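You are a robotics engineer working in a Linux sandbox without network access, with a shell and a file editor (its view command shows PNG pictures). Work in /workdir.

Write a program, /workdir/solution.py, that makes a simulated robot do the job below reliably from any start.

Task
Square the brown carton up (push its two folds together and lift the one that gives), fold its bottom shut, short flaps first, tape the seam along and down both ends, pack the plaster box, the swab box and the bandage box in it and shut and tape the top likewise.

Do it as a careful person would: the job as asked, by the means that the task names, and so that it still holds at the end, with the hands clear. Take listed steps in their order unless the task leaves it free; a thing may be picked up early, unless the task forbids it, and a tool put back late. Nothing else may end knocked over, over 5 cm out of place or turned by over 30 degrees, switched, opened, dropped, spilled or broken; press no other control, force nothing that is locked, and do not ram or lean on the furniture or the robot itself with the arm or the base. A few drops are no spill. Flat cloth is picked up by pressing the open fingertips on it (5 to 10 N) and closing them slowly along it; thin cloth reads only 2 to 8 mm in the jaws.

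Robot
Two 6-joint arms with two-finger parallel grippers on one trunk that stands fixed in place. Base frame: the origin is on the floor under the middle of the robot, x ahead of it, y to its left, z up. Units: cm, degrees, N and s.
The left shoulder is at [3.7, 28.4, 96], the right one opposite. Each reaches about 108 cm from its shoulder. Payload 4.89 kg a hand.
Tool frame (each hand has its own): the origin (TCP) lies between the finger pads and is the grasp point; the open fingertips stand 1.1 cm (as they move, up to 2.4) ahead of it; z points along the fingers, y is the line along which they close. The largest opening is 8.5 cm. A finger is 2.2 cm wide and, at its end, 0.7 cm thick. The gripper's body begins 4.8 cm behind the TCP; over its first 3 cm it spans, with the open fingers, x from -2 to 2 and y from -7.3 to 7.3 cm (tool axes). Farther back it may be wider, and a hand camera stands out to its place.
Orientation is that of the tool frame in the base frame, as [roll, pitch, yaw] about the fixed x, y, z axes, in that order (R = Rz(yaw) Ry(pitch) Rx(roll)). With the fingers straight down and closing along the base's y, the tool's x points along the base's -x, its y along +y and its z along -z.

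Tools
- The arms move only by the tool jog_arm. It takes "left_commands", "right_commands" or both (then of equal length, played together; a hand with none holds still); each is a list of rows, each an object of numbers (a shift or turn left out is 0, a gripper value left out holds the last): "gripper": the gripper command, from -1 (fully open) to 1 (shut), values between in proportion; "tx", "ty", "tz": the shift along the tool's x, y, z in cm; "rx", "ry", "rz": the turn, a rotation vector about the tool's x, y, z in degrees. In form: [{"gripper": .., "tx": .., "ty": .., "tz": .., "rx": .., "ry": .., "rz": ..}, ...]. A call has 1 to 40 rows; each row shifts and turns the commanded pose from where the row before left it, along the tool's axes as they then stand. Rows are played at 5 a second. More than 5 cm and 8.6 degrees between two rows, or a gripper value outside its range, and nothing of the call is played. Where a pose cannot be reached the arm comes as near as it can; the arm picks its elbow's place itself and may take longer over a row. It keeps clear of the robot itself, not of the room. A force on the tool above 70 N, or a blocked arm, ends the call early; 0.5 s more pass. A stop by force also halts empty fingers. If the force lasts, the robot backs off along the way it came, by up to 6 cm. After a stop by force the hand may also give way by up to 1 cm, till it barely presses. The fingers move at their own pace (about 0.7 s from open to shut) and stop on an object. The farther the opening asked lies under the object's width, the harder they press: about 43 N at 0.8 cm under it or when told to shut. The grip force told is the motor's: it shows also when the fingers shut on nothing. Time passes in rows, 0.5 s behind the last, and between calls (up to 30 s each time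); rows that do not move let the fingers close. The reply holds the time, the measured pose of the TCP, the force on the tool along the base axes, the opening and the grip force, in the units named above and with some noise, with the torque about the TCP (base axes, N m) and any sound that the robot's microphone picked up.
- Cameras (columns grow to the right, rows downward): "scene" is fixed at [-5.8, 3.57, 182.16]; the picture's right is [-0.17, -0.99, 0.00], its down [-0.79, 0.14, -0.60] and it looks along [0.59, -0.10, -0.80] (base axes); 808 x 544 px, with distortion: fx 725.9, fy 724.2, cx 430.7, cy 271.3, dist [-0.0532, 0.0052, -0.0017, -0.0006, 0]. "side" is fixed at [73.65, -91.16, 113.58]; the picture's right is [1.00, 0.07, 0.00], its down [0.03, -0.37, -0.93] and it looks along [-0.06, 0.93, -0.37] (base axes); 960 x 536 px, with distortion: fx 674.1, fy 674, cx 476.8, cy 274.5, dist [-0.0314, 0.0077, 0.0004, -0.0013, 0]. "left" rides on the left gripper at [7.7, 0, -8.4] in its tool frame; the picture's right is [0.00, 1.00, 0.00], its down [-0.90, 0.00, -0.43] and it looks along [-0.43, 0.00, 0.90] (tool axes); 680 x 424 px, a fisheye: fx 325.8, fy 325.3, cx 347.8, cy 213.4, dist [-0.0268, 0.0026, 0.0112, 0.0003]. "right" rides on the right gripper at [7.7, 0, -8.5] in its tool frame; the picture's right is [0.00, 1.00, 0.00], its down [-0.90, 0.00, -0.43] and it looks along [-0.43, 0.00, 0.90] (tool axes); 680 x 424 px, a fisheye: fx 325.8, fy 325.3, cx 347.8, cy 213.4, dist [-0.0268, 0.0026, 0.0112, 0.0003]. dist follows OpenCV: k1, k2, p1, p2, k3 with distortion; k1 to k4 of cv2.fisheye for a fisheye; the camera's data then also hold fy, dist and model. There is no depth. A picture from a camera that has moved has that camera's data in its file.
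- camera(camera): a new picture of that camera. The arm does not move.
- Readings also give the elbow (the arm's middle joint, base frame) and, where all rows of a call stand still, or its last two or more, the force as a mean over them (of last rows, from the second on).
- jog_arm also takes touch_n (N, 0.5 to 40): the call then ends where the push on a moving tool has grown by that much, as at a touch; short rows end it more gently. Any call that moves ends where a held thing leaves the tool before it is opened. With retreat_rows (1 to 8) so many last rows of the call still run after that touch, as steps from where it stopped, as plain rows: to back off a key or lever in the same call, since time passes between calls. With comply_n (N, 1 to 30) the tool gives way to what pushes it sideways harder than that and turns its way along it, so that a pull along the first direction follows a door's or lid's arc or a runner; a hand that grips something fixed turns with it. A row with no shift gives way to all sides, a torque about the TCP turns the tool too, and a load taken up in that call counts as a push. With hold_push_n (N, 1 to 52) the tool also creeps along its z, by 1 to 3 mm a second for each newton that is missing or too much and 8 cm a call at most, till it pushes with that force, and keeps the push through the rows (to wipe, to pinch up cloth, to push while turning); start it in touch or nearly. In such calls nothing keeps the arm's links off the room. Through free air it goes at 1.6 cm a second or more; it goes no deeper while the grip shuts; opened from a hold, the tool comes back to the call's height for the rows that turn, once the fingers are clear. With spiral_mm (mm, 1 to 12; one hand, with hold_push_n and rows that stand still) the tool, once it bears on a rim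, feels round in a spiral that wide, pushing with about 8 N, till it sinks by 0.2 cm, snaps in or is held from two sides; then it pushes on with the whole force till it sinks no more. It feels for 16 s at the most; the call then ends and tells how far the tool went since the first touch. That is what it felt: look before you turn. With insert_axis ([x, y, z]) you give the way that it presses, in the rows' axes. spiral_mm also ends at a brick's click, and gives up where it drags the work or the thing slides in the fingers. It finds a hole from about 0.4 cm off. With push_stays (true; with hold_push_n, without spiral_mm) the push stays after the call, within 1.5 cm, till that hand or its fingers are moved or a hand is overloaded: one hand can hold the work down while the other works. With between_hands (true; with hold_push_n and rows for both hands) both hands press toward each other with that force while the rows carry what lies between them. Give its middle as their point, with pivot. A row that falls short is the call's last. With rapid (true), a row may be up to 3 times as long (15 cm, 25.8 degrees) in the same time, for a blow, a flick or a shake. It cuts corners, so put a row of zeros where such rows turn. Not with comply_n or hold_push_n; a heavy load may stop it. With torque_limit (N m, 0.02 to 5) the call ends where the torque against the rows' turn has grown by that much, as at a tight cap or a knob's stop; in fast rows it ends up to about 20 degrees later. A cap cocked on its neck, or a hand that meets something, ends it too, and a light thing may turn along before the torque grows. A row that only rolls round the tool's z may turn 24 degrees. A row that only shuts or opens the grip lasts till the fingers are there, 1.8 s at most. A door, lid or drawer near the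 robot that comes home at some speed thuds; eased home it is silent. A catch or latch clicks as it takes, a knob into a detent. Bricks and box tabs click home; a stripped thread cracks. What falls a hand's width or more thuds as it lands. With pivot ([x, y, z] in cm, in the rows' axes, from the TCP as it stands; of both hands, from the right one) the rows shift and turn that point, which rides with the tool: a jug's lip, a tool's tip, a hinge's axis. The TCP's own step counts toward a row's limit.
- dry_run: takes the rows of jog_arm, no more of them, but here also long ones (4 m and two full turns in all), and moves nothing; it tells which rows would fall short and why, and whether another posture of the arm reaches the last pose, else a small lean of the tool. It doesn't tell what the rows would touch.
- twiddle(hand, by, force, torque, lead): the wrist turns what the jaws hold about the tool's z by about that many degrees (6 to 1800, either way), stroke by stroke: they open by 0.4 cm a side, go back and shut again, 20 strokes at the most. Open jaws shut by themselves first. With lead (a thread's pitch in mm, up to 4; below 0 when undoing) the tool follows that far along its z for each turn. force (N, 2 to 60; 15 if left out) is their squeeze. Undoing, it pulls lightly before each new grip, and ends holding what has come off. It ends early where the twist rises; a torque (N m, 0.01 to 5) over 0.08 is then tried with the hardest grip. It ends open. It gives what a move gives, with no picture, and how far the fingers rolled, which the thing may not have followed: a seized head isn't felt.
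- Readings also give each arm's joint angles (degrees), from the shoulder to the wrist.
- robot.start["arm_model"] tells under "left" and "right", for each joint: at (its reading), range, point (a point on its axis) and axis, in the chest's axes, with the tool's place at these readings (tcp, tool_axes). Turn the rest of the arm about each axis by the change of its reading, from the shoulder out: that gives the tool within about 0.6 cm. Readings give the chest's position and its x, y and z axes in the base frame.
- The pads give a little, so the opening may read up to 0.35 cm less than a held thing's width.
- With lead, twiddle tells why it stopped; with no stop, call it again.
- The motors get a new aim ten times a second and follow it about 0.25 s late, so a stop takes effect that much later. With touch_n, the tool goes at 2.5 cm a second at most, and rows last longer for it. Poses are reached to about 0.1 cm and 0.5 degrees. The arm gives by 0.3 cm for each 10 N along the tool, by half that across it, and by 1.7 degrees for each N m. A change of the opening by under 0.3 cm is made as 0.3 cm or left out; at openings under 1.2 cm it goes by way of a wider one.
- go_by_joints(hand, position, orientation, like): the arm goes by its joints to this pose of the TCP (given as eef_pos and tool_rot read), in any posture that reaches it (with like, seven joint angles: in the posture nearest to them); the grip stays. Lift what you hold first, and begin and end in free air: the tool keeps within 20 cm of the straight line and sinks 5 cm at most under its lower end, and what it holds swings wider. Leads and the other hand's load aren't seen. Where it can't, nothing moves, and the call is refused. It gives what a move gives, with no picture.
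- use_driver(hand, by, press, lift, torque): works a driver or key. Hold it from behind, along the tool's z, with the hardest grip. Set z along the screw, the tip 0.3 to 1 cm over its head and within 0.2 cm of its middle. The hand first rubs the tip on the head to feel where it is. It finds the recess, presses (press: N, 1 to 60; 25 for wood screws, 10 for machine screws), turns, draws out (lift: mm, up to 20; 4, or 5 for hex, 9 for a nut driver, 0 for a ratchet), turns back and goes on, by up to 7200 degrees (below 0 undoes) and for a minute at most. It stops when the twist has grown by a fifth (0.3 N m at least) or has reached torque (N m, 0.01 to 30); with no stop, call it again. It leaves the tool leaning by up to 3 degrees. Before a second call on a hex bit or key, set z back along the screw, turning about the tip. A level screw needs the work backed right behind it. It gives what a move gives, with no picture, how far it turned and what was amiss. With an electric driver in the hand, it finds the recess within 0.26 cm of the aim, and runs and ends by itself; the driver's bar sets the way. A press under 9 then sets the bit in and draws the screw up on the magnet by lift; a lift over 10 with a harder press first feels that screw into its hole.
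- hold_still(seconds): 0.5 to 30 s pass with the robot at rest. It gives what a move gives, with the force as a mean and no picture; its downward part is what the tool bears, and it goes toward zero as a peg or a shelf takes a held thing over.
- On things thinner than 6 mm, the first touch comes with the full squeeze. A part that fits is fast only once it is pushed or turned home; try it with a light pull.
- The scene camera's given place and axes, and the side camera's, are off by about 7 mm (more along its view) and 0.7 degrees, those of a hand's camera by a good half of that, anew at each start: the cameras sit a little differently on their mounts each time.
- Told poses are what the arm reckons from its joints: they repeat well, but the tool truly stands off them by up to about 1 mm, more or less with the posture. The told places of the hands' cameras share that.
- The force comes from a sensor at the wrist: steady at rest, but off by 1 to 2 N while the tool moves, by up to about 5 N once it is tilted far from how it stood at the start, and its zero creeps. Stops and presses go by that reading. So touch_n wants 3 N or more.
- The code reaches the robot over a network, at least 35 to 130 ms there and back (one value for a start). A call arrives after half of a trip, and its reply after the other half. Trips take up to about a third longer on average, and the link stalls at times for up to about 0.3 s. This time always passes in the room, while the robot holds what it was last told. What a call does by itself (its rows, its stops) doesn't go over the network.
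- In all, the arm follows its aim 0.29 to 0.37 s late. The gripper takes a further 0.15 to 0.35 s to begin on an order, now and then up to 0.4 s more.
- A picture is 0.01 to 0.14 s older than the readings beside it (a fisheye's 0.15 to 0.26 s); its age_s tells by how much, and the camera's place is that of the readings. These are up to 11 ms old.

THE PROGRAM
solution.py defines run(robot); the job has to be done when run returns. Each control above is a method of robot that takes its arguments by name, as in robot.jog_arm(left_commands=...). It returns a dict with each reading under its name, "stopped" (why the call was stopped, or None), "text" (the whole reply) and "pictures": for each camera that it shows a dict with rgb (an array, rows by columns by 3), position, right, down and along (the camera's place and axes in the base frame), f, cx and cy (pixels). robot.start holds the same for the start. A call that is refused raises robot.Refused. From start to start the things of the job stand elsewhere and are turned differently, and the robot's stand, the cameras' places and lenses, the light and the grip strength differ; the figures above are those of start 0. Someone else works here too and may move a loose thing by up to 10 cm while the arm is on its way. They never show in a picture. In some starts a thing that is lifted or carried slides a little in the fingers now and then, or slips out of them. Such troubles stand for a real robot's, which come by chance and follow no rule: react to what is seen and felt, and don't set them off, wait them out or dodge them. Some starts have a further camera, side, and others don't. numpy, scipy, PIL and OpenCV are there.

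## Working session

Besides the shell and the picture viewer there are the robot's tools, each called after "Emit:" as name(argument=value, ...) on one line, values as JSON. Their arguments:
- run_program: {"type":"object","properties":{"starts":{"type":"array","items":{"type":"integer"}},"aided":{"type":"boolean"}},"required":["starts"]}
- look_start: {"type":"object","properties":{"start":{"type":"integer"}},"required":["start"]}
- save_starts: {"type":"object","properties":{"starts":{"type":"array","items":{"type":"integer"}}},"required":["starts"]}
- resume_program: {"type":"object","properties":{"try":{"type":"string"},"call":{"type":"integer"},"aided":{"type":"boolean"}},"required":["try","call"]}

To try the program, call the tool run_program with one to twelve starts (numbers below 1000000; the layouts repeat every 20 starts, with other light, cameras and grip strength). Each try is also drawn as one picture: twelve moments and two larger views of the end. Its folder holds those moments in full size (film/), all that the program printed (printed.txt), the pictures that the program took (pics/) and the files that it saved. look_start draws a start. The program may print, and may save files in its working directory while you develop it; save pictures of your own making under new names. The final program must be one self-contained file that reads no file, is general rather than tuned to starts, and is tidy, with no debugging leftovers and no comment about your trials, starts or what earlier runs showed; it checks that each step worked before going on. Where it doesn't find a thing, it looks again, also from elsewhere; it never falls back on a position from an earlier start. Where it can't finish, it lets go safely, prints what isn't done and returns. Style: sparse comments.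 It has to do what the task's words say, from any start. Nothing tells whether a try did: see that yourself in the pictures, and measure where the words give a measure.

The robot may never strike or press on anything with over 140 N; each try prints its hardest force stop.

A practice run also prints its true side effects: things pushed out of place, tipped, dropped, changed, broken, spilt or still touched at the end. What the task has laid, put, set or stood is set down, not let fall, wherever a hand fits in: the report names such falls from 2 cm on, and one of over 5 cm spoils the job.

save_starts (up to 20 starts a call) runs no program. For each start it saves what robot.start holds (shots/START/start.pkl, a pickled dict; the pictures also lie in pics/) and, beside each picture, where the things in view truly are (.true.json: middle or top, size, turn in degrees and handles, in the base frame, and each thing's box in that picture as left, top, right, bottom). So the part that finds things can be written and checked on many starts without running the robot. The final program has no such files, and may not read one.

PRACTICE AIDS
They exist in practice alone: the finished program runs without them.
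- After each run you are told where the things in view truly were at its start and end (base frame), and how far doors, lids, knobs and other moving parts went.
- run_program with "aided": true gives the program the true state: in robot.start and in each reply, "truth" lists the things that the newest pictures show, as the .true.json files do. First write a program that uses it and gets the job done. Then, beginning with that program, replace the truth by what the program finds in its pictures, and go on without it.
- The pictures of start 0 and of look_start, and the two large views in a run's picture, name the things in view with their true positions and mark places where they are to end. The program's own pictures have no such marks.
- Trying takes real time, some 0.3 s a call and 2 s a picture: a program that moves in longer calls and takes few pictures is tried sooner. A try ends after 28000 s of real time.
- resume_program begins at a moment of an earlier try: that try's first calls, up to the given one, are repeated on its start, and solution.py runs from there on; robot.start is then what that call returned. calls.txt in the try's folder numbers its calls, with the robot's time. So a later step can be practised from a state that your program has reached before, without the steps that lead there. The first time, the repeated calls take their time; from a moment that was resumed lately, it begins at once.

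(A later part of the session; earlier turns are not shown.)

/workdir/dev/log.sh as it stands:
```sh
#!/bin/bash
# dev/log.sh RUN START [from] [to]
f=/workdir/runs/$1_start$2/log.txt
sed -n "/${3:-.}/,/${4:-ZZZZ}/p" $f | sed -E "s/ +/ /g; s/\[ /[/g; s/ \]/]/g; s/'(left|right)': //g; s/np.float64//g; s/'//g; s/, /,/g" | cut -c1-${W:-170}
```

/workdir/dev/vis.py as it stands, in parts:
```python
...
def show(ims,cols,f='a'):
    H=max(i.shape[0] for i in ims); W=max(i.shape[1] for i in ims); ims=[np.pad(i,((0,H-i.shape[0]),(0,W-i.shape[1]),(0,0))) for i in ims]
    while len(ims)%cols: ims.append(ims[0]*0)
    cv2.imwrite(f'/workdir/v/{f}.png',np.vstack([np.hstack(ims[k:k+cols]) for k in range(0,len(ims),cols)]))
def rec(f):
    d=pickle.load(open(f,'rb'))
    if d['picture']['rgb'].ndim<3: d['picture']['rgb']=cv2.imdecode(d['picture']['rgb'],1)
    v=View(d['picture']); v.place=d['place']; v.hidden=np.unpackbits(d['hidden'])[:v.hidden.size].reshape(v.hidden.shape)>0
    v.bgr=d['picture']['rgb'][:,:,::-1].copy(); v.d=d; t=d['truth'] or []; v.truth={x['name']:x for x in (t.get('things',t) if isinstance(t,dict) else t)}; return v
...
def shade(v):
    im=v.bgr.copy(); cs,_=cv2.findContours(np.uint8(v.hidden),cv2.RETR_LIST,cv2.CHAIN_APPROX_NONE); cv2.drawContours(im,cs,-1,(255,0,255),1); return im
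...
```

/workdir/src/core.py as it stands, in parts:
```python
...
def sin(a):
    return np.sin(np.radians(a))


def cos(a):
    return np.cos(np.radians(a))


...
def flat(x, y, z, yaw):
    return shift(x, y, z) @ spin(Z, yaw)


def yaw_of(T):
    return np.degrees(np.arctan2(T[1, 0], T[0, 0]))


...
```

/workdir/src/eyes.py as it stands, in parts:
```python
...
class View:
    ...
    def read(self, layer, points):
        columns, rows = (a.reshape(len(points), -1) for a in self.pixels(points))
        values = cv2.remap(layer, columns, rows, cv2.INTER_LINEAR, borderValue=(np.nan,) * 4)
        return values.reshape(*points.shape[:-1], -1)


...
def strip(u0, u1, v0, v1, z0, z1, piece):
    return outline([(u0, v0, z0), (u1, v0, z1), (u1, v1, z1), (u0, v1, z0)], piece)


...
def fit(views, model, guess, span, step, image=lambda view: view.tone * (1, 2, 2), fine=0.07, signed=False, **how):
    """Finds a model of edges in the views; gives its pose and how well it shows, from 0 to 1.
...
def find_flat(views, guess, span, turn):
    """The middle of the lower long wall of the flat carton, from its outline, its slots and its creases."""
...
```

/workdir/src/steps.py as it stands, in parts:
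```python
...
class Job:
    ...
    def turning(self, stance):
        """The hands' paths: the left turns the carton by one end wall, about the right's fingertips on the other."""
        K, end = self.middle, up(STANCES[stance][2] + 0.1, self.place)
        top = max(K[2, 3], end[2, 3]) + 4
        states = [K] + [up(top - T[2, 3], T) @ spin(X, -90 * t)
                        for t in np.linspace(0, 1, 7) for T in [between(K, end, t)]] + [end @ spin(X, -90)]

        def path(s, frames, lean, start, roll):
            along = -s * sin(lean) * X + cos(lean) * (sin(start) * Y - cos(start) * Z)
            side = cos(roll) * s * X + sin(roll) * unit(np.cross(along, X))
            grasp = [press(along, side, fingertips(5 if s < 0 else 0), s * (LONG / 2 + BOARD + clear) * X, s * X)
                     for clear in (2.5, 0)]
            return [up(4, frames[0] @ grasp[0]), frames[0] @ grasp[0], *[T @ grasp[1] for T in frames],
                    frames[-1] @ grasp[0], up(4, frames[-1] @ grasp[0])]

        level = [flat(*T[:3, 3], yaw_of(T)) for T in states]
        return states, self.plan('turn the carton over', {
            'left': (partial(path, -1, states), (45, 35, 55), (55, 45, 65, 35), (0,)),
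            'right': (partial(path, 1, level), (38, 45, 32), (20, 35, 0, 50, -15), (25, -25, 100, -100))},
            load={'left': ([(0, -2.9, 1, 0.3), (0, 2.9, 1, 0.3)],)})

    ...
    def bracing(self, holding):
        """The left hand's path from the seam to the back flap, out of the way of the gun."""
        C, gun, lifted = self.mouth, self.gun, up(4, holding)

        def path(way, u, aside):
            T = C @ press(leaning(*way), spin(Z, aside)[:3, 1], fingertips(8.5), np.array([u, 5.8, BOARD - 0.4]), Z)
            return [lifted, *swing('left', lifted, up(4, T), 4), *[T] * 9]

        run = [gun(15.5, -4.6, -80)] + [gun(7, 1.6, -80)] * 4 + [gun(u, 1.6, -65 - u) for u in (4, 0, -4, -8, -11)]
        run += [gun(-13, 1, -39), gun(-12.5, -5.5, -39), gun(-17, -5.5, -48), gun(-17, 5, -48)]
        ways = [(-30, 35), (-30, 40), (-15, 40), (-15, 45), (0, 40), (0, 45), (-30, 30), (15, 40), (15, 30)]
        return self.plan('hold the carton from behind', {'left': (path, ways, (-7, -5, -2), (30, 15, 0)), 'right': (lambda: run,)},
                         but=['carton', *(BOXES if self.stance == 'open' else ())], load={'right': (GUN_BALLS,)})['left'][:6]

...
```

```bash
cd /workdir && WHY=" " python3 /tmp/scan.py 3 "itertools.product((44,50),(-13,-9,-5),(-1.5,1))" | grep -v "merit \(1.00\|0.[5-9]\)" | cut -c1-150 | sed 's/hold the carton from behind/brace/; s/turn the carton over/turn/; s/merit //'
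```

```text
L [ 55.   -24.25  72.  ] -90.99999999999999 {'tape gun': (array([32.5, -4.1]), 82), 'plaster box': (array([-37.3, -24.2]), -12), 'swab box': (array([-
   fold the front flap right 0.15 (-1, 35, 25) ease 0.15@0/12 q=[-18 -45 140  91  50 -55] room 16.0 beam@0
   brace right -0.78 () ease -0.78@12/14 q=[ 80  16 125 176 144 180] room 8.0 leaflet@0
   turn left 0.27 (35, 45, 0) ease 0.94@12/13 q=[-17  33 153 204  38  -6] room 0.8 beam@1
   fold the front flap right 0.15 (-1, 35, 25) ease 0.15@0/12 q=[-18 -42 150 104  50 -55] room 13.1 table@11
   brace right -0.78 () ease -0.78@12/14 q=[ 80  27 127 188 144 180] room 2.9 table@12
44 -13 -1.5 [ 0.9  1.   0.1  1.  -0.8  0.9  0.3  1.   0.1  1.  -0.8]
   fold the front flap right 0.45 (-1, 35, 25) ease 0.45@0/12 q=[-16 -39 139  97  50 -52] room 16.6 beam@0
   brace right -0.35 () ease -0.35@12/14 q=[ 77  17 125 180 142 176] room 5.8 leaflet@0
   fold the front flap right 0.45 (-1, 35, 25) ease 0.45@0/12 q=[-16 -35 148 111  50 -52] room 13.1 table@11
   brace right -0.35 () ease -0.35@12/14 q=[ 77  27 127 192 142 176] room 2.3 leaflet@0
44 -13 1 [ 0.5  1.   0.4  1.  -0.4  1.   0.6  0.6  0.4  1.  -0.4]
   fold the front flap right 0.03 (-1, 35, 25) ease 0.03@0/12 q=[-30 -47 138  77  52 -70] room 15.8 beam@0
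   brace right -0.66 () ease -0.66@12/14 q=[ 80  12 131 179 143 179] room 8.0 leaflet@0
   turn left 0.28 (35, 35, 0) ease 1.39@11/13 q=[-20  50 144 218  31   5] room 0.8 plaster box@11
   fold the front flap right 0.03 (-1, 35, 25) ease 0.03@0/12 q=[-30 -45 148  89  52 -70] room 13.1 table@11
   brace right -0.66 () ease -0.66@12/14 q=[ 80  24 133 192 143 179] room 2.9 table@12
44 -9 -1.5 [ 0.9  1.   0.   1.  -0.7  1.   0.3  1.   0.   1.  -0.7]
   fold the front flap right 0.34 (-1, 35, 25) ease 0.34@0/12 q=[-26 -41 137  85  51 -66] room 16.4 beam@0
   brace right -0.20 () ease -0.20@12/14 q=[ 76  13 131 184 141 174] room 5.8 leaflet@0
   fold the front flap right 0.34 (-1, 35, 25) ease 0.34@0/12 q=[-26 -38 147  98  51 -66] room 13.1 table@11
   brace right -0.20 () ease -0.20@12/14 q=[ 76  25 133 197 141 174] room 2.3 leaflet@0
44 -9 1 [ 0.5  1.   0.3  1.  -0.2  1.   0.6  0.6  0.3  1.  -0.2]
   fold the front flap right 0.00 (-1, 35, 25) ease 0.00@0/12 q=[-40 -47 136  68  55 -83] room 15.8 beam@0
   brace right -0.52 () ease -0.52@12/14 q=[ 79   8 137 182 143 177] room 8.0 leaflet@0
   turn left 0.48 (35, 35, 0) ease 1.59@11/13 q=[-26  51 139 222  34  16] room 1.4 beam@1
   fold the front flap right 0.00 (-1, 35, 25) ease 0.00@0/12 q=[-40 -46 146  80  55 -83] room 13.1 table@11
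   brace right -0.52 () ease -0.52@12/14 q=[ 79  21 140 197 143 177] room 2.9 table@12
44 -5 -1.5 [ 0.9  1.   0.   1.  -0.5  1.   0.5  1.   0.   1.  -0.5]
   fold the front flap right 0.32 (-1, 35, 25) ease 0.32@0/12 q=[-36 -41 135  76  53 -77] room 16.4 beam@0
   brace right -0.03 () ease -0.03@12/14 q=[ 75   9 138 187 140 172] room 5.8 leaflet@0
   fold the front flap right 0.32 (-1, 35, 25) ease 0.32@0/12 q=[-36 -39 145  89  53 -77] room 13.1 table@11
   brace right -0.03 () ease -0.03@12/14 q=[ 75  22 140 202 140 172] room 2.3 leaflet@0
44 -5 1 [ 0.5  1.   0.3  1.  -0.   1.   0.6  0.6  0.3  1.  -0. ]
   fold the front flap right 0.45 (-1, 35, 25) ease 0.45@0/12 q=[-18 -39 137  88  51 -63] room 16.6 beam@0
   brace right -0.08 () ease -0.08@12/14 q=[ 81  14 131 185 141 173] room 6.9 leaflet@0
   turn left 0.14 (35, 45, 0) ease 0.89@12/13 q=[-21  38 153 221  42   8] room 0.4 beam@1
   fold the front flap right 0.45 (-1, 35, 25) ease 0.45@0/12 q=[-18 -35 146 102  51 -63] room 13.1 table@11
   brace right -0.08 () ease -0.08@12/14 q=[ 81  25 133 198 141 173] room 2.9 table@12
50 -13 -1.5 [ 0.6  1.   0.5  1.  -0.1  0.9  0.1  0.6  0.5  1.  -0.1]
   turn right -0.16 (32, 0, -100) ease 0.83@1/13 q=[-27  -2 154 140  60 150] room -0.5 rail@11
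   brace right 0.33 () ease 0.33@12/14 q=[ 78  14 131 188 138 169] room 4.8 leaflet@0
   turn right 0.38 (32, 50, -100) ease 1.72@2/13 q=[-17  19 132 129  36  80] room 1.1 leaflet@11
   turn left 0.42 (35, 45, 0) ease 1.15@12/13 q=[-19  37 151 216  41   6] room 1.2 beam@1
   turn right -0.06 (32, 50, -100) ease 1.72@2/13 q=[-17  26 132 137  36  80] room -0.2 leaflet@11
   brace right 0.33 () ease 0.33@12/14 q=[ 78  26 133 202 138 169] room 1.3 leaflet@0
50 -13 1 [-0.2  0.7  0.7  1.   0.3  0.4 -0.1  0.6  0.8  1.   0.3]
   fold the front flap right 0.37 (-1, 35, 25) ease 0.37@0/12 q=[-28 -41 135  78  53 -75] room 16.5 beam@0
   brace right 0.03 () ease 0.03@12/14 q=[ 80  10 137 187 140 172] room 6.9 leaflet@0
   turn left 0.11 (35, 45, 0) ease 1.42@11/13 q=[-28  48 145 230  46  17] room 0.3 beam@11
   fold the front flap right 0.37 (-1, 35, 25) ease 0.37@0/12 q=[-28 -38 145  91  53 -75] room 13.1 table@11
   brace right 0.03 () ease 0.03@12/14 q=[ 80  23 139 202 140 172] room 2.9 table@12
50 -9 -1.5 [0.6 1.  0.4 1.  0.  0.9 0.1 0.6 0.4 1.  0. ]
   turn right -0.16 (32, 0, -100) ease 0.83@1/13 q=[-27  -2 154 140  60 150] room -0.5 rail@11
   brace right 0.46 () ease 0.46@12/14 q=[ 76  10 137 191 137 167] room 4.8 leaflet@0
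   turn right 0.38 (32, 50, -100) ease 1.87@2/13 q=[-22  18 131 121  38  72] room 1.1 leaflet@11
   turn left 0.40 (35, 45, 0) ease 1.63@11/13 q=[-26  47 143 225  45  15] room 1.2 beam@1
   turn right -0.06 (32, 50, -100) ease 1.87@2/13 q=[-22  25 132 129  38  72] room -0.2 leaflet@11
   brace right 0.43 () ease 0.46@12/14 q=[ 76  23 139 206 137 167] room 1.3 leaflet@0
50 -9 1 [-0.2  0.7  0.7  1.   0.5  0.4 -0.1  0.6  0.7  1.   0.4]
   fold the front flap right 0.36 (-1, 35, 25) ease 0.36@0/12 q=[-38 -40 134  71  56 -86] room 16.5 beam@0
   brace right -0.11 () ease -0.11@6/14 q=[ 14 -39 149 163  78 139] room 6.9 leaflet@0
   turn left 0.05 (35, 45, 0) ease 1.80@0/13 q=[-74  34 120 170 143  10] room 0.1 beam@11
   fold the front flap right 0.36 (-1, 35, 25) ease 0.36@0/12 q=[-38 -38 144  83  56 -86] room 13.1 table@11
   brace right -0.11 () ease -0.11@6/14 q=[ 14 -28 158 182  78 139] room 2.9 table@12
50 -5 -1.5 [ 0.6  1.   0.4  1.  -0.1  0.9  0.   0.6  0.4  1.  -0.1]
   turn right -0.16 (32, 0, -100) ease 0.83@1/13 q=[-27  -2 154 140  60 150] room -0.5 rail@11
   brace right 0.08 () ease 0.08@6/14 q=[ 12 -34 147 166  76 138] room 4.8 leaflet@0
   turn right 0.38 (32, 50, -100) ease 2.03@2/13 q=[-27  18 129 114  40  65] room 1.1 leaflet@11
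   turn right -0.06 (32, 50, -100) ease 2.03@2/13 q=[-27  24 130 122  40  65] room -0.2 leaflet@11
   brace right 0.08 () ease 0.08@6/14 q=[ 12 -23 156 185  76 138] room 1.3 leaflet@0
50 -5 1 [-0.2  0.7  0.7  1.   0.1  0.4 -0.1  0.6  0.7  1.   0.1]
```

```bash
cd /workdir; cat > /tmp/t.py <<'E'
exec(open('dev/vis.py').read())
ims=[]
for run in ('041_start10','041_start6','041_start16','041_start2'):
    vs=[rec(f'runs/{run}/view_{j:03d}.pkl') for j in (8,9)]; F=vs[0].d['job']['places']['carton']
    for d in ((0,0,0),(6,5,8),(-7,3,-10)):
        t=time.time(); T,s=find_flat(vs,F@flat(d[0],d[1],0,d[2]),14,30); D=inv(F)@T
        print(run,d,D[:2,3],round(yaw_of(D),1),round(s,2),round(time.time()-t,1))
    ims+=[cv2.resize(shade(v),None,fx=.5,fy=.5,interpolation=cv2.INTER_AREA) for v in vs]
show(ims,4)
E
python3 /tmp/t.py
```

```text
041_start10 (0, 0, 0) [-14.7    0.93] 3.3 0.4 1.3
041_start10 (6, 5, 8) [ 0.24 -0.41] -0.0 0.06 1.3
041_start10 (-7, 3, -10) [-15.17   0.12] -0.2 0.76 1.3
041_start6 (0, 0, 0) [-15.04   1.62] -4.3 0.33 1.3
041_start6 (6, 5, 8) [-4.58 18.09] 29.4 0.25 1.3
041_start6 (-7, 3, -10) [-15.88   0.83] 0.7 0.68 1.4
041_start16 (0, 0, 0) [-0.95  0.75] -1.0 0.05 1.4
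041_start16 (6, 5, 8) [-0.96  0.74] -1.1 0.04 1.4
041_start16 (-7, 3, -10) [-15.97   0.69] 0.7 0.73 1.4
041_start2 (0, 0, 0) [-0.9   0.65] -0.7 0.02 1.4
041_start2 (6, 5, 8) [22.02  1.15] -0.3 0.39 1.4
041_start2 (-7, 3, -10) [-15.92   0.69] 0.5 0.72 1.4
```

View /workdir/v/a.png

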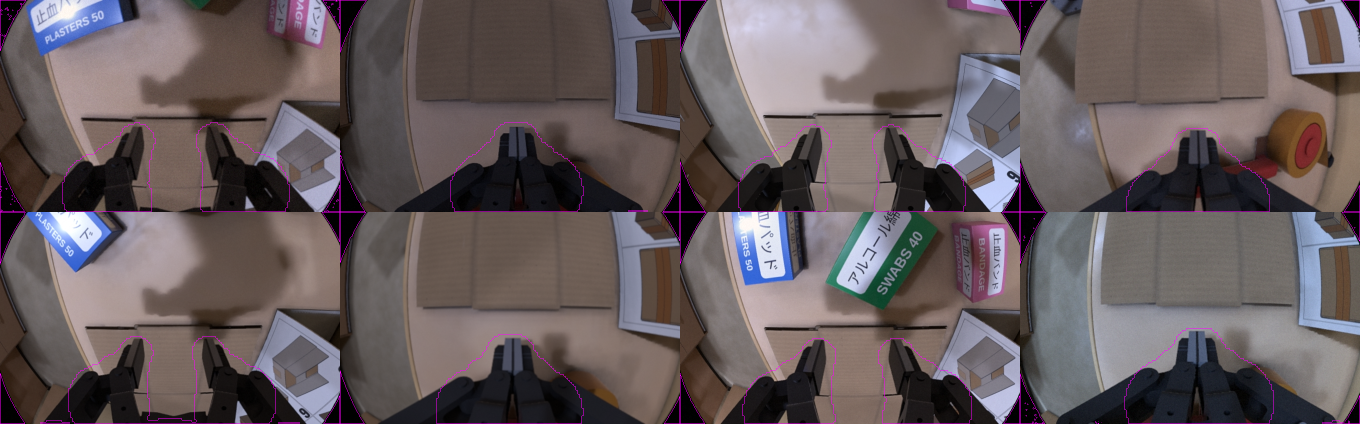

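```bash
cd /workdir && cat > /tmp/t.py <<'E'
exec(open('dev/vis.py').read())
rng=np.random.default_rng(0)
for run in ('041_start10','041_start6','041_start16','041_start2','039_start10','039_start6'):
    fs=sorted(glob.glob(f'runs/{run}/view_*.pkl'))
    vs=[rec(f) for f in fs[8:10]]; F=vs[0].d['job']['places']['carton']
    if vs[0].d['job']['stance']!='flat': continue
    model=strip(-11.1,26,-12.3,12.3,0.5,1.0,2); out=[]
    for d in [(0,0,0)]+[(r*cos(a),r*sin(a),0) for r in (2.5,6) for a in (0,90,180,270)]+[(0,0,8)]:
        T,s=fit(vs,model,F@flat(d[0],d[1],0,d[2]),(10,10,12),(1,1,3),lambda v: v.tone @ np.float32([-1, 0, 3]),.25,True,keep=16)
        D=inv(F)@T; out.append(f'{D[0,3]:.1f},{D[1,3]:.1f},{yaw_of(D):.0f}:{s:.2f}')
    print(run,*out)
E
python3 /tmp/t.py
```

```text
041_start10 0.2,-0.5,-1:0.48 0.2,-0.5,-1:0.48 0.2,1.2,-0:0.49 0.2,1.2,-0:0.49 0.2,1.2,-0:0.49 0.2,-0.5,-1:0.48 0.2,-0.5,-1:0.48 0.2,1.2,-0:0.49 0.2,-0.5,-1:0.48 0.3,1.3,-0:0.50
041_start6 -0.8,0.5,-1:0.38 -0.8,-0.5,2:0.37 -0.8,0.5,-1:0.38 -0.8,-0.5,2:0.38 -0.7,0.5,-1:0.38 -0.8,-0.5,2:0.37 -0.8,0.5,-1:0.38 -0.8,0.5,-1:0.38 -0.8,0.5,-1:0.38 -0.7,-0.4,1:0.37
041_start16 -0.7,1.0,1:0.44 -0.7,1.0,1:0.44 -0.7,1.0,1:0.44 -0.7,1.0,1:0.45 -0.7,1.0,1:0.44 0.0,0.7,-1:0.44 -0.7,1.0,1:0.44 -0.7,1.0,1:0.45 -0.7,1.0,1:0.44 -0.1,0.7,-1:0.46
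041_start2 0.0,0.7,-2:0.42 0.0,0.7,-2:0.42 0.0,0.7,-2:0.42 -0.0,0.7,-2:0.42 -0.0,0.7,-2:0.42 0.0,0.8,-2:0.42 0.0,0.7,-2:0.42 -0.0,0.7,-2:0.42 -0.0,0.7,-2:0.42 -0.6,0.9,0:0.47
039_start10 -0.0,1.5,-1:0.50 -0.0,1.5,-1:0.50 0.0,1.5,-1:0.50 0.0,1.5,-1:0.50 -0.0,1.5,-1:0.50 0.0,1.5,-1:0.50 0.0,1.5,-1:0.50 0.0,1.5,-1:0.50 -0.0,1.5,-1:0.50 0.0,1.5,-1:0.50
039_start6 -0.5,-0.2,0:0.40 -0.5,-0.2,0:0.40 -0.5,0.0,-1:0.41 -0.5,-0.2,0:0.41 -0.5,0.0,-1:0.41 -0.5,-0.2,0:0.40 -0.5,-0.2,0:0.40 -0.5,-0.2,0:0.41 -0.5,-0.2,0:0.40 -0.5,-0.1,-0:0.42
```

```bash
cd /workdir && for s in 6 16 2; do dev/log.sh 041 $s | grep -E "SEE.*carton" | grep -v -E "flat|tube" | sed -E 's/ (back|front|left|right)[BTW]=[-0-9]*//g; s/SEE //; s/carton at //' | tr '\n' ';'; echo; done
```

```text
#15 [-6.5 -19.] -1 err [-0.02 0.29] -0.8 [(capped,0.58)] capped 90;#22 [-5.6 -19.2] 1 err [0.03 0.03] 0.0 [(capped,0.52)] capped 90;#24 [-7.8 -19.4] -2 err [0.11 -0.23] -1.9 [(lying,0.45),(capped,0.41)] lying 90;#26 [-7.7 -19.2] 1 err [0.25 0.24] 0.7 [(open,0.57),(lying,0.46)] open 90;#28 [-7.6 -18.9] -4 err [0.28 0.02] 0.0 [(splayed,0.56)] splayed 90;#32 [-7.9 -18.9] -4 err [-0.03 0.08] -0.2 [(splayed,0.62)] splayed 90;#36 [-7.9 -18.9] -5 err [-0.03 0.08] -0.3 [(splayed,0.62)] splayed 90;#40 [-7.9 -18.9] -4 err [0.03 0.08] 0.0 [(splayed,0.62)] splayed 90;#42 [-7.7 -19.] -4 err [0.22 -0.05] 0.4 [(splayed,0.57)] splayed 90;#44 [-7.3 -19.5] -0 err [0.16 -0.07] 2.3 [(shut,0.48)] shut 90;#51 [-6.7 -18.7] 1 err [0.2 -0.12] 0.0 [(shut,0.54)] shut 90;
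#15 [-3.6 -20.] -1 err [0.16 0.29] -1.5 [(capped,0.57)] capped 90;#21 [-2.8 -19.7] 1 err [0.17 0.12] -1.3 [(capped,0.55)] capped 90;#23 [-4.6 -20.2] -0 err [0.4 -0.14] -0.3 [(lying,0.5),(capped,0.44)] lying 90;#25 [-4.4 -20.3] -1 err [0.52 0.02] 0.1 [(open,0.58),(lying,0.47)] open 90;#27 [-4.6 -19.8] -5 err [0.3 -0.06] -0.2 [(splayed,0.56)] splayed 90;#31 [-4.8 -19.8] -6 err [0.05 -0.05] -1.2 [(splayed,0.59)] splayed 90;#35 [-4.6 -20.] -5 err [0.3 -0.18] -0.4 [(splayed,0.59)] splayed 90;#39 [-4.8 -19.8] -6 err [0.05 -0.06] -1.2 [(splayed,0.6)] splayed 90;#41 [-4.6 -19.8] -5 err [0.24 0.] -0.6 [(splayed,0.56)] splayed 90;#43 [-3.9 -20.1] -4 err [0.35 0.07] -1.3 [(shut,0.46)] shut 90;#49 [-3.1 -19.8] -1 err [0.46 -0.08] 0.3 [(shut,0.53)] shut 90;
#15 [-6.9 -20.4] -1 err [-0.3 -0.11] -0.0 [(capped,0.52)] capped 90;#21 [-6.1 -20.] 1 err [-0.09 -0.13] -0.5 [(capped,0.55)] capped 90;#23 [-8.2 -20.3] 0 err [-0.31 -0.23] 0.2 [(lying,0.51),(capped,0.41)] lying 90;#25 [-7.7 -19.9] -1 err [0.16 0.05] -0.0 [(open,0.62),(lying,0.48)] open 90;#27 [-7.9 -19.2] -5 err [0.06 -0.03] 0.5 [(splayed,0.58)] splayed 90;#31 [-8.2 -19.5] -6 err [-0.25 -0.28] -0.6 [(splayed,0.62)] splayed 90;#35 [-0.3 -32.4] -22 err [16.93 3.96] 34.6 [(splayed,0.45)] splayed 90;
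```

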